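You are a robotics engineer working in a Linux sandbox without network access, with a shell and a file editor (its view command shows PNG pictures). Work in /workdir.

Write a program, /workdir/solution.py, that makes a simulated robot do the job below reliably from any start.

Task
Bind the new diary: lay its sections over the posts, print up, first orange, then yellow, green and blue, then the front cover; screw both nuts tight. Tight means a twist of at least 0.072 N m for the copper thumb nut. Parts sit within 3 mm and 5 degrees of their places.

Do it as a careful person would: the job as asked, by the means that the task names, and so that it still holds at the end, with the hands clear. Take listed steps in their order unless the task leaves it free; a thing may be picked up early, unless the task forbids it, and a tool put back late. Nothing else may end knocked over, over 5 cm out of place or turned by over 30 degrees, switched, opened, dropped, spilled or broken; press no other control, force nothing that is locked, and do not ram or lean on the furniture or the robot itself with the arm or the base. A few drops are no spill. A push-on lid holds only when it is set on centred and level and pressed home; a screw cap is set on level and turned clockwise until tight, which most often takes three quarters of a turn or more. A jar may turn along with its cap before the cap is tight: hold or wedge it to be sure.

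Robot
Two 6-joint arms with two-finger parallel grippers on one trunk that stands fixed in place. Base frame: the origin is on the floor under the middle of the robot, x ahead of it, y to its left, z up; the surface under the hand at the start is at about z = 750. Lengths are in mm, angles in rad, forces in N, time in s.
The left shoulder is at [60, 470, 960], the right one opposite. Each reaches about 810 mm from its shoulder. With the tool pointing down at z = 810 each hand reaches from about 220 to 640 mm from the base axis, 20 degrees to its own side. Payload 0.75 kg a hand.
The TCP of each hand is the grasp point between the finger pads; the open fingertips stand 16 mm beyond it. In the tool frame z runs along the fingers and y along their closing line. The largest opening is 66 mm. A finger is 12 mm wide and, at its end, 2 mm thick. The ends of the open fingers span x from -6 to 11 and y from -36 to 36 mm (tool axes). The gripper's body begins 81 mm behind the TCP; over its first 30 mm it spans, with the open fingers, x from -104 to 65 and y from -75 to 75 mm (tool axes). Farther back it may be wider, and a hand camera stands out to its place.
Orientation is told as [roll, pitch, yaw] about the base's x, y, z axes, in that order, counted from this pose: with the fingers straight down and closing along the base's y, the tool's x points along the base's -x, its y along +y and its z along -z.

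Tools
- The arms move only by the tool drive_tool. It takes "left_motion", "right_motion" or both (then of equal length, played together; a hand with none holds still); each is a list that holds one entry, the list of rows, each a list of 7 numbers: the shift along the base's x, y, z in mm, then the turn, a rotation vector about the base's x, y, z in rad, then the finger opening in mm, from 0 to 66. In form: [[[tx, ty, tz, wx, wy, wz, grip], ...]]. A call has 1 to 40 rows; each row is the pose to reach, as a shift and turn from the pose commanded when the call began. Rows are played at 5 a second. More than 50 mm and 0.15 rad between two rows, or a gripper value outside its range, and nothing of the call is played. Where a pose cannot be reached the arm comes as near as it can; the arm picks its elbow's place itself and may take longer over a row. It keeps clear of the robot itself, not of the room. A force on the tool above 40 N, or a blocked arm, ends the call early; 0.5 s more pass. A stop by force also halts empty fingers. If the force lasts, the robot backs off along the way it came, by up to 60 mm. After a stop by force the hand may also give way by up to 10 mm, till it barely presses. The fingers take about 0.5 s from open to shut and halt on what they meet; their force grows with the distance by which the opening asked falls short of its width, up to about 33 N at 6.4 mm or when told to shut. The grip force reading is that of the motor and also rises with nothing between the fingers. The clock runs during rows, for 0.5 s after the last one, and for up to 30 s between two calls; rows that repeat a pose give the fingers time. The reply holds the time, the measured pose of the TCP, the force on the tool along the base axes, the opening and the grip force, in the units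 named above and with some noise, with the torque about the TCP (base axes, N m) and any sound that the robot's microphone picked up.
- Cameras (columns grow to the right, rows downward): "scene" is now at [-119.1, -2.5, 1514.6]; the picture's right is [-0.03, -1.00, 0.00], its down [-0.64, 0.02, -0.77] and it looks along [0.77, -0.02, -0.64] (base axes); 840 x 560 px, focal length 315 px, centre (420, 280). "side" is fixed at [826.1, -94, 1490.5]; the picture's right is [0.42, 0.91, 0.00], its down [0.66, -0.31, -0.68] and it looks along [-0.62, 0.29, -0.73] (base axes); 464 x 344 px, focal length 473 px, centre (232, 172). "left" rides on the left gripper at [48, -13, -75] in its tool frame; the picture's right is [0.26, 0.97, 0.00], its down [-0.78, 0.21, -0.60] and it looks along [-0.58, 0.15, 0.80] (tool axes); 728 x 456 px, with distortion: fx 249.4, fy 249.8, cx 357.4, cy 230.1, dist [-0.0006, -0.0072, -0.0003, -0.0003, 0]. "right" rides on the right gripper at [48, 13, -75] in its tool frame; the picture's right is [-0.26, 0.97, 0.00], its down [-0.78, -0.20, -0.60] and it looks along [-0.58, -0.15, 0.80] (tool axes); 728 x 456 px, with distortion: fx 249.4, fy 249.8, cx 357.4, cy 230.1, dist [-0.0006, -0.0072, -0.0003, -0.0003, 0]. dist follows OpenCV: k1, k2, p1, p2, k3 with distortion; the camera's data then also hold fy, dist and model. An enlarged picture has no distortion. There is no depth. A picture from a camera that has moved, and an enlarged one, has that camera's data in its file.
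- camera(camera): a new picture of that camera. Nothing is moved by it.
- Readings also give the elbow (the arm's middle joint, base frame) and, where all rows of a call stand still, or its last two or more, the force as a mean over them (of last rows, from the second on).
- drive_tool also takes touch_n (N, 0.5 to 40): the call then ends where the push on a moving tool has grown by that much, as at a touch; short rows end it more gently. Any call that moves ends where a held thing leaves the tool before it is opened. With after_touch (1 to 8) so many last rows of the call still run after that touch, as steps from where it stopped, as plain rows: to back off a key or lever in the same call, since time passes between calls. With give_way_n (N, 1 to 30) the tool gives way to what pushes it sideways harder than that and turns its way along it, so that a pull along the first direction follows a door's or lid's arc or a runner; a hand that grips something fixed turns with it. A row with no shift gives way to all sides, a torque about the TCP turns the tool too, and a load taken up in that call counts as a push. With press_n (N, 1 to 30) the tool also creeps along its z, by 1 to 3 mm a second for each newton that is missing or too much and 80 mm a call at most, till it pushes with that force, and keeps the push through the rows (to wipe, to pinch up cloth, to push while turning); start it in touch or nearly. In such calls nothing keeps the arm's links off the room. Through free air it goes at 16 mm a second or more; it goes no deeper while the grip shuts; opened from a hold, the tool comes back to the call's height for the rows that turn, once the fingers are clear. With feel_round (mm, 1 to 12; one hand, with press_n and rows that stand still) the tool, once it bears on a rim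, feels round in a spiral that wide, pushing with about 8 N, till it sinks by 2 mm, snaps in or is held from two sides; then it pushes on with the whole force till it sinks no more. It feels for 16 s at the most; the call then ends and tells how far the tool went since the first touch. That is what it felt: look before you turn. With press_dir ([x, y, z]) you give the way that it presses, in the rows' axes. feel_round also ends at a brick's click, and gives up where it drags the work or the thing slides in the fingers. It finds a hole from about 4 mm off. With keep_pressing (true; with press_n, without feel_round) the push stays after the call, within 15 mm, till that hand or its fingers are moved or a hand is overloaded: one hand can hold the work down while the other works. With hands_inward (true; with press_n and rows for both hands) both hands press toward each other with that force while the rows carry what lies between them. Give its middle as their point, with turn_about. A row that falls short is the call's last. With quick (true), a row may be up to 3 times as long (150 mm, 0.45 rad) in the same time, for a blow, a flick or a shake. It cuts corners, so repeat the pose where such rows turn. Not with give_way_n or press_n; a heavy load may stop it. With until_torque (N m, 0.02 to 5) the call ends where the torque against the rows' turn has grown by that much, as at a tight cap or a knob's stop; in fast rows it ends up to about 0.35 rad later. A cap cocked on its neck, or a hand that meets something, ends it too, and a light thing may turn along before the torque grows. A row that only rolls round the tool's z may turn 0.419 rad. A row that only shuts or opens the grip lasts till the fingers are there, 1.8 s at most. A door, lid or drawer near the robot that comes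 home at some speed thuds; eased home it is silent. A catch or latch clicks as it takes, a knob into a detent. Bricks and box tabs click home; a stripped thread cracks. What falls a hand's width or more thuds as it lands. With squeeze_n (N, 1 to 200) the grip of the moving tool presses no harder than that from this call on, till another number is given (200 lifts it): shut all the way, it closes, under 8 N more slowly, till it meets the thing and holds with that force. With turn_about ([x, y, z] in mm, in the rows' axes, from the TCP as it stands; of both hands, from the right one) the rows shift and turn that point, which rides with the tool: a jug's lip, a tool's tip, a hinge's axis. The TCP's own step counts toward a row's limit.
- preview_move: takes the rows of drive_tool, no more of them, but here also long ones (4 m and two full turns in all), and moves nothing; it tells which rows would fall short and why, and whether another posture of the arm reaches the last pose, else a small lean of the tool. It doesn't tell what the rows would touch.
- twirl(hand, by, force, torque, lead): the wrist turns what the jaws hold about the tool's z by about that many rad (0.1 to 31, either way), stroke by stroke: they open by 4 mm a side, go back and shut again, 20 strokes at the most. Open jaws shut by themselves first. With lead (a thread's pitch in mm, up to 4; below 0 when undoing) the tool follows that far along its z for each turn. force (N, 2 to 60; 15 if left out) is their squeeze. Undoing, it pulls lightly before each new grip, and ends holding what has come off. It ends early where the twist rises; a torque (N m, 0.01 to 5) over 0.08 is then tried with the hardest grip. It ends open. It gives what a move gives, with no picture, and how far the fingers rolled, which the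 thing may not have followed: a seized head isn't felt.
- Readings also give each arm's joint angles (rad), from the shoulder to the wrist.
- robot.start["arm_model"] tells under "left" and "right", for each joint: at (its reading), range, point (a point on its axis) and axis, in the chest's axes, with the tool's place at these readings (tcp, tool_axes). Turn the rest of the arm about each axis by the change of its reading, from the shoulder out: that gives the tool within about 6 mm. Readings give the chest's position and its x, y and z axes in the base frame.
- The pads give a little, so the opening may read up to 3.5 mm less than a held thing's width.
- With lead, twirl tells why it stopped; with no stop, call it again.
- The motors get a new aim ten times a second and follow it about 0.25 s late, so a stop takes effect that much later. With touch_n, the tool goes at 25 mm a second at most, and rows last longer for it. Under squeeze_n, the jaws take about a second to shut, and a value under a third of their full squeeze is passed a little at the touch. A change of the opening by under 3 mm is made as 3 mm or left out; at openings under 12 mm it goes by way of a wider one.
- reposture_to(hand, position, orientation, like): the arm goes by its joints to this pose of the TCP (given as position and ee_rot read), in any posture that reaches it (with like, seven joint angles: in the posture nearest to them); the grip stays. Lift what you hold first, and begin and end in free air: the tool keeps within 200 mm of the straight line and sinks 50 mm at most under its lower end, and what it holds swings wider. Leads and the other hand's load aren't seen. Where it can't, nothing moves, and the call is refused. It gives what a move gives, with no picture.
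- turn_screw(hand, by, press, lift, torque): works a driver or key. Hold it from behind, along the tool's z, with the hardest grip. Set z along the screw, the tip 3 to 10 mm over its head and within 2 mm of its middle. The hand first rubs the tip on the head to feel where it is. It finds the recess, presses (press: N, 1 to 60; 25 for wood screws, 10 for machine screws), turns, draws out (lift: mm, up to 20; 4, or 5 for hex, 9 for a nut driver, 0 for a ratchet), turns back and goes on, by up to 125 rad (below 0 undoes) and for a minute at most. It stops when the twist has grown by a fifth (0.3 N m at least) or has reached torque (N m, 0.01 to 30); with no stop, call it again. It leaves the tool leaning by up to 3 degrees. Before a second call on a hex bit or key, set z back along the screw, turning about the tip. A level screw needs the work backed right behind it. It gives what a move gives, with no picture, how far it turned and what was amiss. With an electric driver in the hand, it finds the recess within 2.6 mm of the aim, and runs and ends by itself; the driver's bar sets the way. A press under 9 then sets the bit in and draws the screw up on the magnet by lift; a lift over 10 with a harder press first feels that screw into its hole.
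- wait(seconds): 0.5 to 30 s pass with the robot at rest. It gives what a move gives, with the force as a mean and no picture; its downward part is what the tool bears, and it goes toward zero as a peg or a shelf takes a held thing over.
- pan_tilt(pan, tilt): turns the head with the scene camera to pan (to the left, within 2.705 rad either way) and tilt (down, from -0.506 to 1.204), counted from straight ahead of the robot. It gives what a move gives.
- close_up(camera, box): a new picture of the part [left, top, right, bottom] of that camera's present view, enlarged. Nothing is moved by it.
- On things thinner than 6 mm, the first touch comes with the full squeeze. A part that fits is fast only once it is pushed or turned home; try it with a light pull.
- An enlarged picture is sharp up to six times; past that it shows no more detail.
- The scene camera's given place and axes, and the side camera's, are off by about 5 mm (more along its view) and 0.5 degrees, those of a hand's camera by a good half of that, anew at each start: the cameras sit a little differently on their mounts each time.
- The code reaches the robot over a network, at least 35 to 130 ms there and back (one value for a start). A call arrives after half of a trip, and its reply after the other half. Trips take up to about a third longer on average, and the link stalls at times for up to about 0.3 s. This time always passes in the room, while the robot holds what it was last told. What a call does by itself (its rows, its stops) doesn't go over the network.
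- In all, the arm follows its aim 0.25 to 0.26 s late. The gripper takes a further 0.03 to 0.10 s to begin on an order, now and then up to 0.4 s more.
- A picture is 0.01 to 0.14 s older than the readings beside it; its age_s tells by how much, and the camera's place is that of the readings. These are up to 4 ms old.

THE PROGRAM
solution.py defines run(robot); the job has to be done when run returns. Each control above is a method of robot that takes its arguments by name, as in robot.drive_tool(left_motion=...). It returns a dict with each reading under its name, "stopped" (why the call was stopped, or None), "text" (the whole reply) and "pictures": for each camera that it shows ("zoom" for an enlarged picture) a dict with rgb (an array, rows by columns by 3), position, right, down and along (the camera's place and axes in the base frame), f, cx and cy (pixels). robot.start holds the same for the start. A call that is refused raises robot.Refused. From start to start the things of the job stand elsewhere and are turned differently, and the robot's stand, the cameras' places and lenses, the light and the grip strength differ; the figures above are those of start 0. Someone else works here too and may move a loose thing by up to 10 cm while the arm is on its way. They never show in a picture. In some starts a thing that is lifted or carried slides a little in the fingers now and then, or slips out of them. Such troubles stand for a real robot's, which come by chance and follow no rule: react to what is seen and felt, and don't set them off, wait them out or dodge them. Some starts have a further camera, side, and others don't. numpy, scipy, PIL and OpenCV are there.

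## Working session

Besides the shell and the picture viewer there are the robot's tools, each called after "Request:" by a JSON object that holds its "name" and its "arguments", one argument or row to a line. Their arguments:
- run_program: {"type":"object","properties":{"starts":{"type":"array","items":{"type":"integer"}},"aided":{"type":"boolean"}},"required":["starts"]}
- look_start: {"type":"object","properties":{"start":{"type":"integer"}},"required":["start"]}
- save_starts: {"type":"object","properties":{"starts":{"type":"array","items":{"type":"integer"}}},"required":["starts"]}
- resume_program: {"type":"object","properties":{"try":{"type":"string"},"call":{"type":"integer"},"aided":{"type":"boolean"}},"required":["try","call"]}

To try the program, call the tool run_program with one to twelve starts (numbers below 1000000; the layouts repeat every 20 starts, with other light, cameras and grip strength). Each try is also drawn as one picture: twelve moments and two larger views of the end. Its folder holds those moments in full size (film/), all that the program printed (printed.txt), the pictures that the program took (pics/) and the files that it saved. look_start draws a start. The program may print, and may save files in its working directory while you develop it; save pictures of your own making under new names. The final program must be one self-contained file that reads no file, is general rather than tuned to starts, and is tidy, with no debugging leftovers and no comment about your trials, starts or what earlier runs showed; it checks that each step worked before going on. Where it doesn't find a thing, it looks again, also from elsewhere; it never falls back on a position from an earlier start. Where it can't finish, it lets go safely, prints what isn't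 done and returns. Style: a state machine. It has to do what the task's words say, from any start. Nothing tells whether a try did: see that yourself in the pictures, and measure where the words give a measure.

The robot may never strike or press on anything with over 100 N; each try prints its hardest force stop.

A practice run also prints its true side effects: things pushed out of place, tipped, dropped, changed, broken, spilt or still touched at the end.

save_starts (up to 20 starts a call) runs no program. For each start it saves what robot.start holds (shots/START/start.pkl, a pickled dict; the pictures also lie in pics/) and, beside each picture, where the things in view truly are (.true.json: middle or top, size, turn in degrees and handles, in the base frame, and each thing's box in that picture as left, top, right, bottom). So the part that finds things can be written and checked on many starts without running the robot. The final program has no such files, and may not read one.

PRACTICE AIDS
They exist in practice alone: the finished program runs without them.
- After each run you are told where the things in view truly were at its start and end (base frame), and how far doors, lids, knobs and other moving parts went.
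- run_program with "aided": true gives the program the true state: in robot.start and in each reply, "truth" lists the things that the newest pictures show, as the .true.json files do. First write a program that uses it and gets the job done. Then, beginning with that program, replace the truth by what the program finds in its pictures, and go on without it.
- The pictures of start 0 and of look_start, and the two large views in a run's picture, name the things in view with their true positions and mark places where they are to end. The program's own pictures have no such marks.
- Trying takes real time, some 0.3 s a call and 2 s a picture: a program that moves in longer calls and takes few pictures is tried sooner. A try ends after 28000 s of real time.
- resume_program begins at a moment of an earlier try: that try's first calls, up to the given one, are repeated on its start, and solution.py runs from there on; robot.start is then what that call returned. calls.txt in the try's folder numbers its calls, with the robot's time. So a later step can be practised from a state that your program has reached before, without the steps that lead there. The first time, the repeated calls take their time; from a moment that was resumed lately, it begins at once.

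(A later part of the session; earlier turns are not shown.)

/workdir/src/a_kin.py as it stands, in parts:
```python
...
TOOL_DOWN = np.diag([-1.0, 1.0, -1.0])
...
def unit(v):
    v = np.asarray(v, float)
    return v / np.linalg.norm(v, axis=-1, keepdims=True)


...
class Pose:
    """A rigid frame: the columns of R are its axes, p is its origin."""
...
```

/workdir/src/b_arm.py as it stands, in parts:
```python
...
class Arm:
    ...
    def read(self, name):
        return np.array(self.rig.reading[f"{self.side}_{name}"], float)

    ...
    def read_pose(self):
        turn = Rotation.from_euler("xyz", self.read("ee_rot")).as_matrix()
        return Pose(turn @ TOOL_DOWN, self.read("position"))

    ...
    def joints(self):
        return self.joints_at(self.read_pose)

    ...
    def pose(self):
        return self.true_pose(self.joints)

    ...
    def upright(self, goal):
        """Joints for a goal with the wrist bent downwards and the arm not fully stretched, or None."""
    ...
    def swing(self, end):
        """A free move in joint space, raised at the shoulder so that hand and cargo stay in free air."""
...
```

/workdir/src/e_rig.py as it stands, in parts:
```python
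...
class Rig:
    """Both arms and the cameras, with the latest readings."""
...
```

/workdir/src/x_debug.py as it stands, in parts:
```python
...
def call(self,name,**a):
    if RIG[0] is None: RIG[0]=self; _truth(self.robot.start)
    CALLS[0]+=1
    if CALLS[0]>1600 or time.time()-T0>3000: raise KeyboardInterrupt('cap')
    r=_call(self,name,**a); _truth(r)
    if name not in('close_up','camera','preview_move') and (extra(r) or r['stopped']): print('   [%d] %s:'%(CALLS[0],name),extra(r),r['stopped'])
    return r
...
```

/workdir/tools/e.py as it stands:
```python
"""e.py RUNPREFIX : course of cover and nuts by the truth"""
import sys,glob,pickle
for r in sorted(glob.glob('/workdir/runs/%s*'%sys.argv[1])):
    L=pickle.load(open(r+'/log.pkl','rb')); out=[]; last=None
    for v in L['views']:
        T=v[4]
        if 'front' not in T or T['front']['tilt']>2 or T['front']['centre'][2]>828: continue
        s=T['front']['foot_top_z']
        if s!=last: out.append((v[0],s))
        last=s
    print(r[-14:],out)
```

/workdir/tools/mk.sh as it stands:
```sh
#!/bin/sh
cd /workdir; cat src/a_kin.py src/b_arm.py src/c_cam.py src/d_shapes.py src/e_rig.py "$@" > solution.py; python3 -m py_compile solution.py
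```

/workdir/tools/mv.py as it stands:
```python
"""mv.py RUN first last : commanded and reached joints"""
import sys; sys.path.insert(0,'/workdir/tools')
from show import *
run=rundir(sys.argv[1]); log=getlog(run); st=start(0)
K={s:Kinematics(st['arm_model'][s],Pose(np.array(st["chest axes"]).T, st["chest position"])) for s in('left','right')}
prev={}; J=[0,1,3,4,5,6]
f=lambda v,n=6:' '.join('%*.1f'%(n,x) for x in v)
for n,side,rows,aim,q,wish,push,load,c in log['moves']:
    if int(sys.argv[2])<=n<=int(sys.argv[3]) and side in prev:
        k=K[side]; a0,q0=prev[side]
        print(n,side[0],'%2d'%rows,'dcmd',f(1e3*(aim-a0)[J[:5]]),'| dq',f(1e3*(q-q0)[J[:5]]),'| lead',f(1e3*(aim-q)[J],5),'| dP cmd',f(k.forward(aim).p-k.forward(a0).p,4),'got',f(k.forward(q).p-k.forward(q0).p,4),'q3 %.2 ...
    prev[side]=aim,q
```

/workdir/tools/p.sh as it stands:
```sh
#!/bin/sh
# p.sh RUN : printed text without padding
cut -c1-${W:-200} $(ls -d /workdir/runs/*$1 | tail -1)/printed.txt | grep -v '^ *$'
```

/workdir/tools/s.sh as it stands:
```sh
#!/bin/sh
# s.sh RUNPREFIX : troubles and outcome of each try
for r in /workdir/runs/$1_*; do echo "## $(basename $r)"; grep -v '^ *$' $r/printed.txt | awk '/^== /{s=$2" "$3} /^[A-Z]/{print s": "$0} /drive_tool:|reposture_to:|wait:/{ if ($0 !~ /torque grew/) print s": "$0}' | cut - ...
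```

Request:
{"name": "run_program", "arguments": {
  "starts": [49,56,61,73,87,94],
  "aided": true
}}

```text
start 49: the simulator could not run this start; take another

start 56: the program ran to its end; ended at 880 s after 433 calls; force stops 0; side effects: bind nut1 is still touched; bind nut1 does not stay where it was left; picture: runs/035_start56/film.png
truly, at the start (base frame, mm): orange diary section middle [475.0, 74.0, 810.0], turned -84.0 degrees; yellow diary section middle [462.0, 188.0, 810.0], turned -84.0 degrees; green diary section middle [479.0, 37.0, 810.0], turned -84.0 degrees; blue diary section middle [466.0, 150.0, 810.0], turned -84.0 degrees; front cover middle [470.0, 112.0, 812.0], turned 96.0 degrees; copper thumb nut middle [364.0, 131.0, 755.0], turned -9.0 degrees; copper thumb nut middle [501.0, -46.0, 755.0], turned -24.0 degrees; letter sorter middle [470.0, 112.0, 770.0], turned -84.0 degrees; red travel brush middle [427.0, 398.0, 811.0], turned -90.0 degrees; blue travel brush middle [483.0, 398.0, 811.0], turned -90.0 degrees; brush holder middle [455.0, 398.0, 753.0], turned -90.0 degrees; back cover middle [455.0, -147.0, 816.0], turned -90.0 degrees; binding cradle middle [455.0, -146.0, 776.0], turned -90.0 degrees; ink pad lid middle [634.0, 150.0, 765.0], turned to -0.0 degrees (shut 0.0, open 175.0); ink pad middle [635.0, 150.0, 756.0], turned -90.0 degrees; water pot lid middle [570.0, 388.0, 745.0], turned -90.0 degrees
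truly, at the end (base frame, mm): orange diary section middle [455.0, -145.0, 805.0], turned -90.0 degrees; yellow diary section middle [454.0, -145.0, 810.0], turned -90.0 degrees; green diary section middle [454.0, -145.0, 815.0], turned -90.0 degrees; blue diary section middle [454.0, -145.0, 820.0], turned -90.0 degrees; front cover middle [454.0, -147.0, 824.0], turned -90.0 degrees; copper thumb nut middle [364.0, 131.0, 755.0], turned -9.0 degrees; copper thumb nut middle [371.0, 12.0, 758.0], turned 38.0 degrees; letter sorter middle [470.0, 113.0, 770.0], turned -84.0 degrees; binding cradle middle [455.0, -146.0, 776.0], turned -90.0 degrees; back cover middle [455.0, -147.0, 816.0], turned -90.0 degrees; swatch card middle [632.0, -75.0, 750.0], turned -79.0 degrees; rubber stamp middle [660.0, 40.0, 781.0], turned -59.0 degrees; ink pad lid middle [634.0, 150.0, 765.0], turned to -0.0 degrees (shut 0.0, open 175.0); ink pad middle [635.0, 150.0, 756.0], turned -90.0 degrees; january card middle [624.0, -205.0, 750.0], turned -98.0 degrees; red travel brush middle [427.0, 398.0, 811.0], turned -90.0 degrees
truly, parts that move: ink pad lid turns from 0 (shut) to 175 (open) degrees: -0 at the start, -0 to -0 on the way, -0 at the end; paint tin lid turns from 0 (shut) to 115 (open) degrees: -0 at the start, -0 to -0 on the way, -0 at the end

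start 61: the simulator could not run this start; take another

start 73: the program ran to its end; ended at 792 s after 385 calls; force stops 0; side effects: bind nut0 is still touched; picture: runs/035_start73/film.png
truly, at the start (base frame, mm): orange diary section middle [383.0, 14.0, 810.0], turned -89.0 degrees; yellow diary section middle [382.0, 128.0, 810.0], turned -89.0 degrees; green diary section middle [383.0, -24.0, 810.0], turned -89.0 degrees; blue diary section middle [382.0, 90.0, 810.0], turned -89.0 degrees; front cover middle [383.0, 52.0, 812.0], turned 91.0 degrees; copper thumb nut middle [352.0, -91.0, 755.0], turned 148.0 degrees; copper thumb nut middle [263.0, 81.0, 755.0], turned 116.0 degrees; back cover middle [355.0, -197.0, 816.0], turned -90.0 degrees; letter sorter middle [383.0, 52.0, 770.0], turned -89.0 degrees; binding cradle middle [355.0, -196.0, 776.0], turned -90.0 degrees; red travel brush middle [327.0, 348.0, 811.0], turned -90.0 degrees; blue travel brush middle [383.0, 348.0, 811.0], turned -90.0 degrees; ink pad lid middle [534.0, 100.0, 765.0], turned to -0.0 degrees (shut 0.0, open 175.0); brush holder middle [355.0, 348.0, 753.0], turned -90.0 degrees; ink pad middle [535.0, 100.0, 756.0], turned -90.0 degrees; water pot lid middle [470.0, 338.0, 745.0], turned -90.0 degrees
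truly, at the end (base frame, mm): orange diary section middle [356.0, -194.0, 806.0], turned -90.0 degrees; yellow diary section middle [356.0, -194.0, 811.0], turned -90.0 degrees; green diary section middle [356.0, -194.0, 816.0], turned -90.0 degrees; blue diary section middle [356.0, -194.0, 821.0], turned -90.0 degrees; front cover middle [356.0, -197.0, 825.0], turned -90.0 degrees; copper thumb nut middle [396.0, -153.0, 835.0], turned 144.0 degrees; copper thumb nut middle [263.0, 81.0, 755.0], turned 116.0 degrees; back cover middle [356.0, -196.0, 817.0], turned -90.0 degrees; binding cradle middle [356.0, -196.0, 776.0], turned -90.0 degrees; swatch card middle [532.0, -125.0, 750.0], turned -79.0 degrees; january card middle [524.0, -255.0, 750.0], turned -98.0 degrees; letter sorter middle [382.0, 54.0, 770.0], turned -90.0 degrees; rubber stamp middle [560.0, -10.0, 781.0], turned -59.0 degrees; red travel brush middle [327.0, 348.0, 811.0], turned -90.0 degrees; blue travel brush middle [383.0, 348.0, 811.0], turned -90.0 degrees; mixing dish middle [335.0, 453.0, 748.0], turned -90.0 degrees
truly, parts that move: ink pad lid turns from 0 (shut) to 175 (open) degrees: -0 at the start, -0 to -0 on the way, -0 at the end; paint tin lid turns from 0 (shut) to 115 (open) degrees: -0 at the start, -0 to -0 on the way, -0 at the end

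start 87: the simulator could not run this start; take another

start 94: the simulator could not run this start; take another
```

```bash
cd /workdir; tools/s.sh 035; python3 tools/e.py 035
```

```text
## 035_start49
## 035_start56
[387] pick_nut: PICK_NUT: the left hand does not come down on the desk
[418] pass_nut: PASS_NUT: the left hand does not come down on the desk
[431] pass_nut: CRASH  "solution.py", line 338, in sink
[431] pass_nut: KeyboardInterrupt: cap
## 035_start61
## 035_start73
[384] run_down: CRASH Traceback (most recent call last):
[384] run_down: AttributeError: 'Binder' object has no attribute 'idle_twists'
## 035_start87
## 035_start94Traceback (most recent call last):
  File "/workdir/tools/e.py", line 4, in <module>
    L=pickle.load(open(r+'/log.pkl','rb')); out=[]; last=None
                  ~~~~^^^^^^^^^^^^^^^^^^^
FileNotFoundError: [Errno 2] No such file or directory: '/workdir/runs/035_start49/log.pkl'
```

```bash
cd /workdir && ls -la --time-style=full-iso runs/035_start49 runs/035_start94 runs/035_start73 | cut -c24-; for s in 49 61 87 94 56 73; do ls -lt --time-style=full-iso runs/035_start$s/pics 2>/dev/null| sed -n '2p;$p' | cut -c24-; done; free -g; uptime; ps aux --sort=-%cpu | head -4 | cut -c1-150; tools/p.sh 035_start56 | awk '/find_nut/{f=1} f' | head -50
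```

```text
nt  4096 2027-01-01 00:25:02.109644323 +0000 .
nt  4096 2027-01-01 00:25:17.121644872 +0000 ..
nt  4096 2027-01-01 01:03:25.261728501 +0000 .link
nt  4096 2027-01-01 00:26:28.328636258 +0000 pics
nt  1501 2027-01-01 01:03:25.225728500 +0000 printed.txt
nt 81344 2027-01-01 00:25:01.780860777 +0000 solution.py



nt    4096 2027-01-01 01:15:28.925754951 +0000 .
nt    4096 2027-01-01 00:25:17.121644872 +0000 ..
nt    8514 1970-01-01 00:00:00.000000000 +0000 calls.txt
nt    4096 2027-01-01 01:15:28.889754950 +0000 film
nt 1469127 1970-01-01 00:00:00.000000000 +0000 film.png
nt 1748634 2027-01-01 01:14:47.413753434 +0000 log.pkl
nt   12288 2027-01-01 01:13:31.997750677 +0000 pics
nt   21715 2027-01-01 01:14:47.421753434 +0000 printed.txt
nt   81344 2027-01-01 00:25:16.701644856 +0000 solution.py



nt  4096 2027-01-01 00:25:01.805644312 +0000 .
nt  4096 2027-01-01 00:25:17.121644872 +0000 ..
nt  4096 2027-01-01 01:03:25.391868201 +0000 .link
nt  4096 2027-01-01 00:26:30.881647568 +0000 pics
nt  1461 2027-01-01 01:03:25.361728505 +0000 printed.txt
nt 81344 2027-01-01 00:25:01.376959431 +0000 solution.py
t    276 1970-01-01 00:00:00.000000000 +0000 000_left.json
t 478402 1970-01-01 00:00:00.000000000 +0000 057_zoom.png
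t    276 1970-01-01 00:00:00.000000000 +0000 000_left.json
t 511825 1970-01-01 00:00:00.000000000 +0000 054_zoom.png
t    276 1970-01-01 00:00:00.000000000 +0000 000_left.json
t 413187 1970-01-01 00:00:00.000000000 +0000 058_zoom.png
t    277 1970-01-01 00:00:00.000000000 +0000 000_left.json
t 343039 1970-01-01 00:00:00.000000000 +0000 057_zoom.png
t    277 1970-01-01 00:00:00.000000000 +0000 000_left.json
t 465880 1970-01-01 00:00:00.000000000 +0000 451_zoom.png
t    277 1970-01-01 00:00:00.000000000 +0000 000_left.json
t 408881 1970-01-01 00:00:00.000000000 +0000 398_zoom.png
               total        used        free      shared  buff/cache   available
Mem:               3           0           3           0           0           3
Swap:              0           0           0
 01:19:28 up 17:20,  0 users,  load average: 0.00, 0.84, 5.20
USER       PID %CPU %MEM    VSZ   RSS TTY      STAT START   TIME COMMAND
root        51  1.3  0.0      0     0 ?        S     2026  14:14 [kswapd0]
root         1  0.3  0.3  65664 13600 ?        S<Ll  2026   3:08 /process_api --firecracker-init --addr 0.0.0.0:2024 --max-ws-buffer-size 32768 --bloc
== [384] find_nut t=770
   fit170 nuts_in [387] q0.93 n13 d [1.4 0.7 0. ] [-0.  0. -0.]
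   fit171 nuts_in [387] q0.90 n14 d [1.4 0.6 0. ] [-0.  0.  0.]
== [387] pick_nut t=785
   [387] plan left [500.3 -39.4 769. ] [ 0.23 -0.41 -0.88] [372.1  15.5 769. ] nuts [[502.0, -42.0, 750.0], [365.0, 135.0, 750.0]]
   fit172 sight_nut [390] q0.64 n30 d [ 0.4 -1.2  0. ] [-0. -0. -0.]
   [390] nut at [502.4 -43.6 750.2] [([364.0, 131.0, 755.0], -9.0, 0), ([501.0, -46.0, 755.0], -24.0, 0)]
   [393] sink left [ 1.31 -1.08 17.67] calls 2 Fz 3.3
PICK_NUT: the left hand does not come down on the desk
== [394] recover t=803
   fit173 find_cradle [401] q0.69 n92 d [-0.1  0.   0. ] [-0.   0.  -0.2]
   fit174 find_cradle [401] q0.33 n46 d [-14.8   0.5  -0.1] [0.  0.  0.4]
   fit175 find_cradle [401] q0.25 n37 d [-14.1   1.   -0.1] [ 0.   0.  -4.6]
   [401] cradle [ 456.4 -144.   803.2] 0.2 ([455.0, -147.0, 816.0], -90.0, 0, [800.0, 832.0])
== [401] choose t=819
== [401] find_nut t=819
   fit176 nuts_in [402] q0.95 n13 d [1.4 0.7 0. ] [-0.  0. -0.]
   fit177 nuts_in [402] q0.90 n14 d [1.3 0.5 0. ] [-0.  0.  0.]
== [402] pick_nut t=819
   [402] plan left [500.3 -39.4 769. ] [ 0.23 -0.41 -0.88] [372.5  15.7 769. ] nuts [[502.0, -42.0, 750.0], [365.0, 135.0, 750.0]]
   fit178 sight_nut [405] q0.68 n32 d [ 0.4 -1.3  0. ] [-0.  0.  0.]
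   [405] nut at [502.5 -43.7 750.2] [([364.0, 131.0, 755.0], -9.0, 0), ([501.0, -46.0, 755.0], -24.0, 0)]
   [414] sink left [ 1.08  0.2  11.27] calls 8 Fz 3.1
   [416] grasp left 18.2 33.0
== [418] pass_nut t=852
   [427] sink left [-0.36 -0.88 15.29] calls 7 Fz 8.1
PASS_NUT: the left hand does not come down on the desk
== [428] recover t=868
== [431] pass_nut t=875
   [434] sink left [-0.6  -1.73 17.98] calls 1 Fz 2.1
CRASH  "solution.py", line 338, in sink
    self.nudge([*np.clip(0.8 * error[:2], -2, 2), -step], point)
    ~~~~~~~~~~^^^^^^^^^^^^^^^^^^^^^^^^^^^^^^^^^^^^^^^^^^^^^^^^^^
  File "solution.py", line 317, in nudge
    self.follow([self.wish + change])
    ~~~~~~~~~~~^^^^^^^^^^^^^^^^^^^^^^
  File "solution.py", line 1617, in follow
    r=_follow(self,path,*a,**k)
  File "solution.py", line 237, in follow
    reply = self.rig.call("drive_tool", **{f"{self.side}_motion": [rows]}, **options)
  File "solution.py", line 1596, in call
    if CALLS[0]>1600 or time.time()-T0>3000: raise KeyboardInterrupt('cap')
                                             ^^^^^^^^^^^^^^^^^^^^^^^^^^^^^^
KeyboardInterrupt: cap
```

```bash
cd /workdir && python3 tools/mv.py 035_start56 389 394;  python3 tools/mv.py 035_start56 404 434
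```

```text
389 l 12 dcmd   -2.8   82.2  251.9   25.6 -320.3 | dq   -0.6   80.6  250.8   26.9 -328.9 | lead   4.0  -7.6 -12.4  -0.0   1.5   3.9 | dP cmd  3.5  2.0 -124.4 got  2.0  1.3 -121.9 q3 0.74
391 l  5 dcmd    2.4   40.4  -23.7    2.9  -27.6 | dq   -0.2   45.5  -23.2    7.7  -21.3 | lead   6.7 -12.7 -12.9  -4.8  -4.8   2.4 | dP cmd  1.9 -4.0 -15.7 got  1.1 -1.7 -19.8 q3 0.72
392 l  1 dcmd    1.2  -22.2   20.3    0.1   -0.1 | dq    0.7   -0.9   23.1   -0.8   -6.4 | lead   7.2 -34.1 -15.7  -4.0   1.5   1.0 | dP cmd -1.6  0.4  7.3 got -3.4  3.3 -7.6 q3 0.74
393 l  1 dcmd    0.7   25.2  -25.6   -0.0    0.1 | dq    0.2    0.2  -17.2    2.1   -0.8 | lead   7.8  -9.0 -24.1  -6.1   2.3   3.4 | dP cmd  1.1 -1.9 -7.2 got  2.9 -3.6  6.5 q3 0.73
394 l  1 dcmd   -7.8  -17.4   14.1    0.0   -0.1 | dq    1.1    0.3   -2.2   -2.3   -1.9 | lead  -1.1 -26.8  -7.9  -3.8   4.1   0.8 | dP cmd  3.6  3.9  6.4 got  0.3 -0.8  0.7 q3 0.72
404 l 12 dcmd   -2.8   82.4  251.5   25.6 -320.1 | dq    0.2   79.2  241.5   30.1 -316.5 | lead   2.7  -3.2 -14.3  -3.1  -2.6  -0.1 | dP cmd  3.5  2.0 -124.4 got  0.8  0.7 -118.3 q3 0.74
406 l  5 dcmd    2.5   41.3  -25.5    2.8  -26.7 | dq    1.3   44.5  -18.2   -7.8  -26.7 | lead   3.9  -6.4 -21.7   7.5  -2.5  -5.6 | dP cmd  2.0 -4.1 -15.7 got  1.9 -0.6 -21.0 q3 0.73
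407 l  1 dcmd    1.1   -4.7   13.6   -0.0   -0.0 | dq    0.4    1.6   -1.4    6.2   -1.9 | lead   4.5 -12.7  -6.7   1.3  -0.7  -1.6 | dP cmd -2.3  1.4 -2.0 got -0.5 -1.1 -0.2 q3 0.73
408 l  1 dcmd   -1.5  -16.8    8.0    0.0   -0.0 | dq   -0.3    1.9    6.5    1.4    2.2 | lead   3.3 -31.4  -5.2  -0.1  -2.9   0.3 | dP cmd  1.3  0.1  8.3 got -1.7  1.7 -3.9 q3 0.73
409 l  1 dcmd   -1.6   22.8  -18.1    0.0    0.1 | dq    0.5   -1.0    1.5   -1.4   -6.1 | lead   1.2  -7.5 -24.8   1.3   3.2   0.1 | dP cmd  1.3  0.2 -8.6 got  0.6 -0.6  0.6 q3 0.73
410 l  1 dcmd   -1.7    4.3   -3.3   -0.0   -0.0 | dq   -0.6   14.8  -25.3   -1.5   14.8 | lead   0.2 -18.0  -2.8   2.8 -11.7   0.5 | dP cmd  0.9  0.7 -1.6 got  1.0 -0.7 -1.7 q3 0.71
411 l  1 dcmd   -0.5    0.3   11.5    0.0    0.0 | dq    1.2   -2.1    5.3    1.7   -5.3 | lead  -1.6 -15.7   3.5   1.1  -6.3  -3.2 | dP cmd -1.8  2.4 -4.6 got -0.7 -0.6 -0.1 q3 0.71
412 l  1 dcmd   -4.0  -10.2    7.2    0.0   -0.0 | dq   -1.0   -0.8   16.2    3.5   -5.4 | lead  -4.6 -25.0  -5.5  -2.4  -0.9   1.7 | dP cmd  2.0  1.8  4.1 got -1.9  2.4 -5.0 q3 0.73
413 l  1 dcmd   -2.8   13.9  -21.1    0.0    0.0 | dq   -2.4    3.6  -13.4    1.6    2.2 | lead  -5.0 -14.7 -13.2  -4.0  -3.1   3.9 | dP cmd  3.5 -0.8 -1.3 got  2.7 -0.9  2.5 q3 0.72
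414 l  1 dcmd    1.7    2.7   -0.6    0.0   -0.0 | dq   -0.0    2.1   -2.9   -3.1    1.1 | lead  -3.3 -14.1 -11.0  -0.8  -4.2   1.6 | dP cmd -1.1 -0.6 -1.6 got  0.4  0.2 -0.5 q3 0.71
415 l  1 dcmd    3.3  -12.5    0.9   -0.0   -0.0 | dq   -0.1    4.8  -22.7   -0.3   14.1 | lead   0.1 -31.3  12.6  -0.5 -18.3   0.8 | dP cmd -0.4 -2.8  8.1 got  1.5 -1.9  4.1 q3 0.69
416 l  3 dcmd   -0.0    0.0   -0.0   -0.0    0.0 | dq    0.0   -1.1    3.0   -0.5   -9.6 | lead   0.1 -30.2   9.6  -0.0  -8.8  -0.6 | dP cmd  0.0 -0.0  0.0 got  1.0 -0.6  0.4 q3 0.69
417 l  9 dcmd    0.9  -72.0  -14.9  -12.9   76.1 | dq    0.5  -51.4   -1.1  -11.6   72.8 | lead   0.5 -50.8  -4.2  -1.3  -5.4   4.0 | dP cmd -0.3 -0.6 47.5 got -3.2  2.7 28.6 q3 0.69
418 l  8 dcmd    2.4  -43.7 -225.2  -21.4  283.5 | dq    0.8  -68.9 -201.2  -25.1  275.6 | lead   2.1 -25.6 -28.3   2.4   2.5   4.9 | dP cmd -6.6  2.4 91.4 got -2.4  0.8 99.8 q3 0.49
419 l 18 dcmd  294.9 -434.7  799.9 -608.4  -72.9 | dq  287.4 -427.6  781.4 -594.7  -75.1 | lead   9.6 -32.7  -9.8 -11.3   4.7   9.9 | dP cmd -130.9 59.1 -5.3 got -127.9 59.3  1.1 q3 1.27
420 l 14 dcmd   -4.6  232.5  108.7 -116.5 -277.0 | dq    1.8  200.8  112.3 -115.9 -275.9 | lead   3.2  -1.0 -13.4 -11.8   3.6  14.5 | dP cmd  3.8  3.0 -147.3 got  0.5  2.4 -130.7 q3 1.38
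421 l  1 dcmd   -0.0    5.4  -15.3    0.0   -0.1 | dq    0.5    9.7   -8.8   -8.9    2.8 | lead   2.6  -5.3 -19.9  -2.8   0.8  -0.4 | dP cmd  2.0 -3.9  1.5 got  1.5 -0.6 -2.2 q3 1.38
422 l  1 dcmd    4.4    1.7    2.2   -0.0    0.1 | dq    4.3    3.1   -1.6   -2.0   -2.6 | lead   2.7  -6.7 -16.2  -0.9   3.4  -6.2 | dP cmd -2.5 -0.4 -1.6 got -1.6 -1.8 -1.1 q3 1.37
423 l  1 dcmd   -6.0  -10.4   13.2   -0.0   -0.0 | dq   -0.0   -1.0    2.4   -2.2    0.9 | lead  -3.2 -16.2  -5.3   1.3   2.5  -6.3 | dP cmd  1.4  4.3  1.9 got -0.0  0.8  0.0 q3 1.38
424 l  1 dcmd   -4.3    8.7    0.4   -0.0    0.0 | dq   -0.4   -0.8    2.4   -1.9   -2.9 | lead  -7.1  -6.7  -7.2   3.3   5.5  -5.2 | dP cmd  1.2  2.9 -4.8 got  0.2  0.2 -0.1 q3 1.38
425 l  1 dcmd   -2.0    4.7   -2.0    0.0   -0.0 | dq    0.2   -0.3    0.3    0.0    0.1 | lead  -9.3  -1.7  -9.5   3.2   5.3  -5.3 | dP cmd  0.8  0.8 -2.0 got -0.1 -0.0  0.1 q3 1.38
426 l  1 dcmd   -1.2    3.3   -2.6   -0.0   -0.0 | dq   -0.5    0.2   -0.7    1.6    0.3 | lead -10.1   1.4 -11.4   1.6   5.0  -3.5 | dP cmd  0.7  0.1 -1.0 got  0.1  0.0 -0.0 q3 1.38
427 l  1 dcmd   -1.1    3.3   -2.1    0.0   -0.0 | dq   -0.0    0.0   -0.0    0.0    0.0 | lead -11.1   4.6 -13.5   1.6   5.0  -3.5 | dP cmd  0.5  0.2 -1.2 got  0.0  0.0  0.0 q3 1.38
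428 l  1 dcmd   11.1  -27.0    5.4   -0.0   -0.0 | dq    0.7   -0.1   -0.2    2.2    5.6 | lead  -0.7 -22.3  -8.0  -0.6  -0.6  -2.6 | dP cmd -3.6 -6.2 13.1 got -0.7  0.8 -0.1 q3 1.38
429 r  3 dcmd   -0.0    0.0   -0.0    0.0   -0.0 | dq   -2.7   -3.2    0.5    2.8    1.2 | lead  -1.6  -5.5  -6.1   0.6  -3.6  -1.5 | dP cmd  0.0 -0.0 -0.0 got -0.6 -0.1  0.5 q3 2.12
430 l  9 dcmd    1.3  -84.2  -12.6   43.9   72.4 | dq    0.3  -73.0    3.6   39.2   64.3 | lead   0.4 -33.4 -24.3   4.0   7.5 -11.2 | dP cmd -0.9 -2.3 45.7 got -2.2  1.8 35.1 q3 1.38
431 l  8 dcmd    3.3 -140.5 -101.5   79.6  208.1 | dq    1.4 -132.8 -117.4   86.2  222.2 | lead   2.3 -41.2  -8.4  -2.5  -6.6  -4.8 | dP cmd -4.4 -0.1 98.6 got -1.1 -4.8 98.1 q3 1.26
432 l  3 dcmd   -5.2   13.6   -4.7   -3.0    0.5 | dq   -0.5   -1.7   -2.1   -0.2   -4.2 | lead  -2.4 -25.9 -11.0  -5.4  -1.9   1.8 | dP cmd  3.1  1.2 -5.6 got  0.8 -1.2  1.7 q3 1.26
433 l 14 dcmd   -4.6  221.5  119.7 -120.5 -281.1 | dq   -3.4  202.1  113.7 -113.8 -286.2 | lead  -3.6  -6.5  -5.0 -12.0   3.2  13.7 | dP cmd  3.5  4.7 -144.5 got  2.9  2.4 -132.1 q3 1.38
```

```bash
cd /workdir && cat > tmp/j1.py <<'E'

np.set_printoptions(precision=1,suppress=True,linewidth=190)
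def run(robot):
    rig=Rig(robot); a=rig.left
    a.swing(a.upright(Pose(TOOL_DOWN,[440,60,900])))
    print('q',a.joints.round(2).tolist())
    rad=unit((a.pose.p-a.kin.shoulder)*[1,1,0]); F=np.array([rad,np.cross(Z,rad),Z])
    def series(tag,n,f):
        P=[a.read_pose.p];Q=[a.joints]
        for i in range(n): f(); P.append(a.read_pose.p); Q.append(a.joints)
        d=np.diff(np.array(P)@F.T,axis=0); dq=1e3*np.diff(Q,axis=0)
        print(tag)
        for name,v in (('rad',d[:,0]),('tan',d[:,1]),('z',d[:,2]),('q1',dq[:,1]),('q3',dq[:,3]),('q5',dq[:,5])): print('  %3s'%name,' '.join('%5.1f'%x for x in v))
    def rows(v,k=1,**o): return lambda: rig.call('drive_tool',left_motion=[[[*map(float,v),0,0,0,66]]*k],**o)
    series('wait',8,lambda:rig.call('wait',seconds=0.5))
    series('zero',16,rows(0*Z))
    series('zero x4',10,rows(0*Z,4))
    series('down',20,rows(-Z))
    series('in',20,rows(-rad))
    series('out touch',20,rows(rad,touch_n=30))
    print(' '*2600)
E
tools/mk.sh tmp/j1.py
```

```text
(no output)
```

Request:
{"name": "run_program", "arguments": {
  "starts": [56],
  "aided": true
}}

```text
start 56: the program ran to its end; ended at 86 s after 96 calls; force stops 0; side effects: none; picture: runs/036_start56/film.png
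truly, at the start (base frame, mm): orange diary section middle [475.0, 74.0, 810.0], turned -84.0 degrees; yellow diary section middle [462.0, 188.0, 810.0], turned -84.0 degrees; green diary section middle [479.0, 37.0, 810.0], turned -84.0 degrees; blue diary section middle [466.0, 150.0, 810.0], turned -84.0 degrees; front cover middle [470.0, 112.0, 812.0], turned 96.0 degrees; copper thumb nut middle [364.0, 131.0, 755.0], turned -9.0 degrees; copper thumb nut middle [501.0, -46.0, 755.0], turned -24.0 degrees; letter sorter middle [470.0, 112.0, 770.0], turned -84.0 degrees; red travel brush middle [427.0, 398.0, 811.0], turned -90.0 degrees; blue travel brush middle [483.0, 398.0, 811.0], turned -90.0 degrees; brush holder middle [455.0, 398.0, 753.0], turned -90.0 degrees; back cover middle [455.0, -147.0, 816.0], turned -90.0 degrees; binding cradle middle [455.0, -146.0, 776.0], turned -90.0 degrees; ink pad lid middle [634.0, 150.0, 765.0], turned to -0.0 degrees (shut 0.0, open 175.0); ink pad middle [635.0, 150.0, 756.0], turned -90.0 degrees; water pot lid middle [570.0, 388.0, 745.0], turned -90.0 degrees
truly, at the end (base frame, mm): orange diary section middle [470.0, 76.0, 810.0], turned 121.0 degrees; yellow diary section middle [461.0, 190.0, 810.0], turned 121.0 degrees; green diary section middle [473.0, 38.0, 810.0], turned -86.0 degrees; blue diary section middle [464.0, 152.0, 810.0], turned 121.0 degrees; front cover middle [467.0, 114.0, 812.0], turned -106.0 degrees; copper thumb nut middle [364.0, 131.0, 755.0], turned -9.0 degrees; copper thumb nut middle [501.0, -46.0, 755.0], turned -24.0 degrees; letter sorter middle [467.0, 114.0, 770.0], turned -86.0 degrees; binding cradle middle [455.0, -146.0, 776.0], turned -90.0 degrees; back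 cover middle [455.0, -147.0, 816.0], turned -90.0 degrees; ink pad lid middle [634.0, 150.0, 765.0], turned to -0.0 degrees (shut 0.0, open 175.0); rubber stamp middle [660.0, 40.0, 781.0], turned -59.0 degrees; ink pad middle [635.0, 150.0, 756.0], turned -90.0 degrees; swatch card middle [632.0, -75.0, 750.0], turned -79.0 degrees; january card middle [624.0, -205.0, 750.0], turned -98.0 degrees; paper ball middle [765.0, 69.0, 767.0], turned -90.0 degrees
truly, parts that move: ink pad lid turns from 0 (shut) to 175 (open) degrees: -0 at the start, -0 to -0 on the way, -0 at the end
```

```bash
cd /workdir && tools/p.sh 036_start56
```

```text
q [0.82, 0.81, 0.0, 0.82, -0.0, 1.51, 0.82]
wait
  rad   0.3   0.1   0.1   0.1   0.1   0.1   0.1   0.1
  tan  -0.1  -0.1  -0.1   0.0  -0.1  -0.1  -0.1  -0.1
    z  -0.1   0.0   0.0   0.1   0.0   0.0   0.0  -0.1
   q1   1.6  -1.2   0.4   0.7   0.4   0.4   0.4   0.4
   q3  -2.7   2.2  -0.8  -1.7  -0.8  -0.8  -0.8  -0.5
   q5   1.1  -2.5   0.4   1.0   0.3   0.4   0.4   0.1
zero
  rad   0.0   0.0   0.0   0.1   0.0   0.1   0.0   0.1   0.0   0.0   0.0   0.0   0.1   0.0   0.0   0.0
  tan   0.0  -0.1   0.0   0.1   0.0  -0.1   0.0  -0.1   0.0  -0.1   0.0   0.0  -0.1   0.0   0.0  -0.1
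    z   0.0  -0.1   0.0  -0.1  -0.1   0.0  -0.1   0.0  -0.1   0.0  -0.1   0.0  -0.1   0.0   0.1   0.0
   q1   0.0   0.1  -0.0   0.4   0.0   0.4   0.0   0.4  -1.5   0.0   0.0   0.0   2.0   0.0  -0.0   0.0
   q3   0.0   0.2   0.0  -0.4   0.3  -0.8   0.3  -0.8   3.1  -0.1   0.3   0.0  -3.3   0.0  -0.3  -0.1
   q5   0.0  -0.3  -0.0   0.0  -0.3   0.4  -0.3   0.4  -3.0   0.0  -0.3   0.0   2.7   0.0   0.3   0.0
zero x4
  rad   0.0   0.1   0.0   0.0   0.0   0.0   0.0   0.0   0.0   0.1
  tan   0.0  -0.1   0.0  -0.1   0.0   0.0  -0.3   0.0   0.0  -0.1
    z  -0.1  -0.1  -0.1   0.0  -0.1  -0.1  -0.2  -0.1  -0.1   0.0
   q1   0.0   0.4   0.0   1.7   0.0   0.1   0.1   0.0   0.0   0.4
   q3   0.3  -0.5   0.3  -3.1   0.3   0.2   0.4   0.3   0.3  -0.8
   q5  -0.3   0.1  -0.3   2.9  -0.3  -0.3  -0.5  -0.3  -0.3   0.4
down
  rad   0.0   0.4  -0.7   0.6   0.7  -0.1   0.1   0.0   0.4   0.2  -0.1   0.1   0.3  -0.7   0.4   0.1   0.1   0.2  -0.8   0.0
  tan   0.0   0.2  -0.0  -0.0  -0.3  -0.1   0.1   0.0   0.0  -0.1  -0.1   0.0   0.2   0.1   0.0  -0.2   0.0  -0.1   0.2   0.0
    z  -0.1  -1.6  -0.3  -0.1  -0.9  -0.2  -0.9  -0.2  -0.1  -0.9  -1.5  -0.2  -0.5  -1.8  -0.5  -1.5  -0.2  -1.2  -3.0  -0.3
   q1   0.0  -2.6   1.7  -1.9   1.2  -0.3   0.8   0.1  -0.7   1.6  -0.0   0.9  -0.5   0.1  -0.5   4.2   0.9  -0.5  -0.2   2.4
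   q3   0.3  10.2  -2.2   3.9   0.8   1.2   1.6   0.5   1.7   0.1   5.1  -0.9   2.7   5.8   2.6  -2.9  -0.9   4.9  10.4  -3.5
   q5  -0.3 -12.6   5.4  -7.0  -4.8  -0.9  -2.4  -0.6  -3.8  -1.7  -5.1   0.1  -4.2  -3.1  -5.0   1.5   0.1  -6.6  -8.1   3.2
in
  rad  -1.3  -1.6  -0.1  -1.5  -1.3  -1.6  -0.4  -1.9  -0.9  -0.5  -2.0  -0.1  -1.1  -0.1  -1.8  -1.4  -0.8  -0.7  -0.4  -1.0
  tan  -0.0  -0.1  -0.0   0.4  -0.3  -0.3   0.4  -0.1   0.1  -0.1  -0.1  -0.1  -0.0   0.1  -0.1  -0.3  -0.1  -0.3  -0.1  -0.2
    z  -2.5  -3.4  -0.1  -3.4  -2.5  -2.1  -0.8  -0.4   0.2   1.1  -0.5   0.0   0.2   0.0   0.0   0.4   0.2   0.4   0.0  -0.2
   q1  -2.2   1.5  -0.7  -0.2  -0.9  -0.8  -0.9  -8.2  -4.3  -4.6  -8.9  -0.3  -5.4  -0.3 -11.2  -6.6  -3.6  -3.4  -4.0  -5.3
   q3  12.4   8.6   1.6  11.8  10.1   8.6   4.3  16.8   7.3   4.9  18.3   0.6   9.4   0.6  20.9  11.0   6.0   5.0   7.4  10.6
   q5  -7.4  -3.0  -0.9  -6.6  -5.6  -2.2  -2.8  -7.9  -3.1  -1.7  -9.4  -0.3  -4.0  -0.3 -13.2  -4.4  -2.4  -1.6  -6.2  -6.7
out touch
  rad  -0.5  -0.8   0.7   1.7   0.7   0.9   2.1   0.9   1.1   0.3   0.6   1.6   0.5   0.9   2.3   0.9   0.9   1.6   0.9   0.6
  tan  -0.1  -0.3  -0.3  -0.1   0.2  -0.2   0.1  -0.0   0.0   0.0   0.0  -0.2   0.2  -0.0  -0.1   0.1  -0.3   0.1   0.2  -0.1
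    z   0.0   0.0   3.9   2.7   0.9   1.8   1.9  -0.2  -0.1  -0.2  -0.4   0.7  -0.9  -0.3   1.0  -0.5   0.5  -0.9   0.1   0.2
   q1  -0.8   0.0   0.1  -0.6   0.4   0.1   3.5   4.3   5.3   1.5   2.9   6.8   3.7   5.9   8.6   4.9   3.9   9.2   6.0   2.9
   q3   1.6   0.0 -13.5  -8.2  -3.8  -6.3 -13.0  -7.4  -9.4  -2.0  -4.1 -15.0  -3.8 -10.0 -19.4  -7.4  -9.0 -14.2 -11.5  -6.0
   q5   0.7   4.2  14.1   2.4   1.3   3.4   4.5   3.0   4.1   0.6   1.2   8.2   0.9   5.4   8.7   2.5   5.1   5.7   6.9   3.2
```

```bash
cd /workdir && python3 - <<'E'
s=open('tmp/j1.py').read()
i=s.index("    series('wait'"); j=s.index("    print(' '*2600)")
s=s[:i]+'''    rows(-6*rad-10*Z)()
    series('tiny',14,rows(-0.01*rad))
    series('in .25',28,rows(-0.25*rad))
    series('in .25 x3',20,rows(-0.25*rad,3))
    series('in 2',14,rows(-2*rad))
'''+s[j:]
s=s.replace('[440,60,900]','[420,70,940]').replace("('q5',dq[:,5])","('q5',dq[:,5]),('q6',dq[:,6])")
open('tmp/j1.py','w').write(s)
E
tools/mk.sh tmp/j1.py
```

```text
(no output)
```

Request:
{"name": "run_program", "arguments": {
  "starts": [56],
  "aided": true
}}

```text
start 56: the program ran to its end; ended at 72 s after 79 calls; force stops 0; side effects: none; picture: runs/037_start56/film.png
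truly, at the start (base frame, mm): orange diary section middle [475.0, 74.0, 810.0], turned -84.0 degrees; yellow diary section middle [462.0, 188.0, 810.0], turned -84.0 degrees; green diary section middle [479.0, 37.0, 810.0], turned -84.0 degrees; blue diary section middle [466.0, 150.0, 810.0], turned -84.0 degrees; front cover middle [470.0, 112.0, 812.0], turned 96.0 degrees; copper thumb nut middle [364.0, 131.0, 755.0], turned -9.0 degrees; copper thumb nut middle [501.0, -46.0, 755.0], turned -24.0 degrees; letter sorter middle [470.0, 112.0, 770.0], turned -84.0 degrees; red travel brush middle [427.0, 398.0, 811.0], turned -90.0 degrees; blue travel brush middle [483.0, 398.0, 811.0], turned -90.0 degrees; brush holder middle [455.0, 398.0, 753.0], turned -90.0 degrees; back cover middle [455.0, -147.0, 816.0], turned -90.0 degrees; binding cradle middle [455.0, -146.0, 776.0], turned -90.0 degrees; ink pad lid middle [634.0, 150.0, 765.0], turned to -0.0 degrees (shut 0.0, open 175.0); ink pad middle [635.0, 150.0, 756.0], turned -90.0 degrees; water pot lid middle [570.0, 388.0, 745.0], turned -90.0 degrees
truly, at the end (base frame, mm): orange diary section middle [475.0, 74.0, 810.0], turned -84.0 degrees; yellow diary section middle [462.0, 188.0, 810.0], turned -84.0 degrees; green diary section middle [479.0, 37.0, 810.0], turned -84.0 degrees; blue diary section middle [466.0, 150.0, 810.0], turned -84.0 degrees; front cover middle [470.0, 112.0, 812.0], turned 96.0 degrees; copper thumb nut middle [364.0, 131.0, 755.0], turned -9.0 degrees; copper thumb nut middle [501.0, -46.0, 755.0], turned -24.0 degrees; letter sorter middle [470.0, 112.0, 770.0], turned -84.0 degrees; binding cradle middle [455.0, -146.0, 776.0], turned -90.0 degrees; back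 cover middle [455.0, -147.0, 816.0], turned -90.0 degrees; ink pad lid middle [634.0, 150.0, 765.0], turned to -0.0 degrees (shut 0.0, open 175.0); ink pad middle [635.0, 150.0, 756.0], turned -90.0 degrees; rubber stamp middle [660.0, 40.0, 781.0], turned -59.0 degrees; red travel brush middle [427.0, 398.0, 811.0], turned -90.0 degrees; blue travel brush middle [483.0, 398.0, 811.0], turned -90.0 degrees; swatch card middle [632.0, -75.0, 750.0], turned -79.0 degrees
truly, parts that move: ink pad lid turns from 0 (shut) to 175 (open) degrees: -0 at the start, -0 to -0 on the way, -0 at the end
```

```bash
cd /workdir && tools/p.sh 037_start56
```

```text
q [0.84, 0.69, 0.0, 0.91, -0.0, 1.54, 0.84]
tiny
  rad  -0.1  -0.1  -0.1  -0.1  -0.1   0.0   0.0   0.0   0.0  -0.1  -0.1   0.0  -0.1   0.0
  tan  -0.0  -0.1  -0.1  -0.1  -0.1   0.0  -0.1  -0.1   0.0  -0.1  -0.1   0.0  -0.1   0.0
    z  -0.4   0.0   0.0   0.1   0.0   0.0   0.0   0.0   0.1   0.0   0.1   0.0   0.1   0.0
   q1   0.1  -0.3   1.1  -0.4  -0.3  -0.0   0.0   0.0  -0.7  -0.3  -0.4   0.0  -0.4   0.0
   q3   1.1   0.6  -1.9   0.3   0.5   0.0  -0.1  -0.0   0.8   0.5   0.3   0.0   0.3   0.0
   q5  -0.6  -0.2   2.3   0.1  -0.2  -0.0   0.0   0.0  -0.8  -0.2   0.1   0.0   0.1   0.0
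   q6  -0.3   0.1   0.8   0.1   0.1   0.0   0.3   0.3   0.4   0.1   0.1   0.0   0.1   0.0
in .25
  rad  -0.1   0.1  -0.6  -0.1  -0.1  -1.4  -0.1   0.0  -0.1  -0.6  -0.1   0.1  -0.8  -0.3  -0.1  -0.5  -0.1   0.0  -0.1  -0.4  -0.4  -0.1  -0.4  -0.5   0.0  -0.4  -0.1  -0.1
  tan  -0.1  -0.1  -0.2  -0.1  -0.1   0.1  -0.1   0.0  -0.1   0.0  -0.0  -0.1  -0.0  -0.0  -0.1   0.0  -0.1   0.0  -0.1  -0.0  -0.2  -0.0  -0.0   0.2   0.0  -0.0  -0.0  -0.1
    z   0.1   0.1  -1.4   0.0   0.0  -1.5  -0.4   0.1   0.1   0.6   0.0   0.0  -1.0   0.4   0.1  -0.2   0.1   0.1   0.1  -0.4   0.5   0.1  -0.5   0.5   0.1  -0.3   0.1   0.1
   q1  -0.4   0.3  -1.6  -0.3  -0.3  -1.0  -1.3  -0.1  -0.4  -3.2  -0.6   0.3  -3.3  -1.5  -0.3  -2.1  -0.3  -0.1  -0.3  -1.7  -2.1  -0.7  -1.6  -2.5  -0.1  -1.7  -0.7  -0.3
   q3   0.3  -0.9   7.5   0.5   0.6   6.8   3.7  -0.2   0.3   3.7   1.1  -0.6   9.2   1.3   0.3   4.4   0.3  -0.2   0.3   4.3   2.1   0.9   4.5   2.7  -0.2   4.0   0.9   0.3
   q5   0.1   0.6  -5.3  -0.2  -0.2  -0.9  -3.7   0.3   0.1  -0.5  -0.5   0.3  -5.9   0.2   0.1  -2.3   0.1   0.3   0.1  -2.6   0.0  -0.2  -2.9  -0.3   0.3  -2.3  -0.2   0.1
   q6   0.1   0.1   0.1   0.1   0.1  -0.7   0.9  -0.0   0.1  -0.1   0.0   0.1   0.1   0.0   0.1  -0.1   0.1  -0.0   0.1   0.0   0.3  -2.0   0.1  -0.3  -0.0   0.0   0.0   0.1
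in .25 x3
  rad  -0.4  -0.4  -0.1  -0.4  -0.5  -0.1  -0.1   0.0  -0.1  -0.1  -1.3  -0.1  -0.1  -0.3  -0.3  -0.1   0.0  -0.9  -0.3  -0.1
  tan  -0.4  -0.0  -0.0   0.1   0.0  -0.0  -0.1   0.0   0.1  -0.1   0.1  -0.1  -0.0  -0.1  -0.1  -0.0   0.0   0.1  -0.1  -0.0
    z  -0.2   0.0   0.2   0.2   0.1   0.2   0.1   0.1   0.1   0.2  -0.6   0.1   0.1   0.3  -0.6   0.2   0.1  -0.3   0.3   0.1
   q1  -1.6  -1.8  -0.7  -2.0  -2.2  -0.7  -0.3  -0.1  -0.4  -0.4  -5.1  -0.3  -0.7  -1.7  -1.1  -0.7  -0.1  -4.5  -1.6  -0.7
   q3   3.6   3.3   0.6   2.8   3.6   0.6   0.3  -0.2   0.3   0.0  11.0   0.3   0.8   1.9   4.0   0.6  -0.2   9.0   1.9   0.8
   q5  -1.9  -1.4   0.1  -0.9  -1.4   0.1   0.1   0.3   0.0   0.4  -5.9   0.1  -0.2  -0.3  -2.9   0.1   0.3  -5.8  -0.2  -0.2
   q6   0.8   0.0   0.0  -0.2  -0.1   0.0   0.1  -0.0  -0.1   0.1  -0.1   0.1   0.0   0.2   0.2   0.0  -0.0   0.6   0.2   0.0
in 2
  rad  -1.8  -2.4  -2.0  -1.4  -2.5  -1.2  -1.9  -3.0  -2.0  -0.5  -2.9  -1.3  -2.3  -2.5
  tan   0.0   0.0  -0.3   0.4  -0.3   0.0   0.1  -0.0   0.0  -0.1   0.1   0.0  -0.0  -0.1
    z  -0.4   1.2  -1.3  -0.1   0.8   1.3  -0.3  -0.1   1.0  -0.6   0.0  -0.1   0.5   0.5
   q1  -6.3 -12.9  -5.1  -5.4 -11.6  -5.6  -8.4 -11.4  -8.3  -1.4 -10.9  -4.9  -9.0 -10.4
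   q3  12.4  18.6  13.3   9.8  17.5   5.4  15.5  19.9  10.8   4.4  18.6   8.7  13.6  15.9
   q5  -4.8  -8.5  -5.4  -4.4  -7.2   0.3  -8.6  -8.5  -2.5  -3.0  -7.7  -3.8  -4.6  -6.8
   q6  -0.8   0.1   0.5  -0.8   1.4  -0.0  -0.9   0.1  -0.1   0.2  -0.1   0.0   0.1   1.1
```

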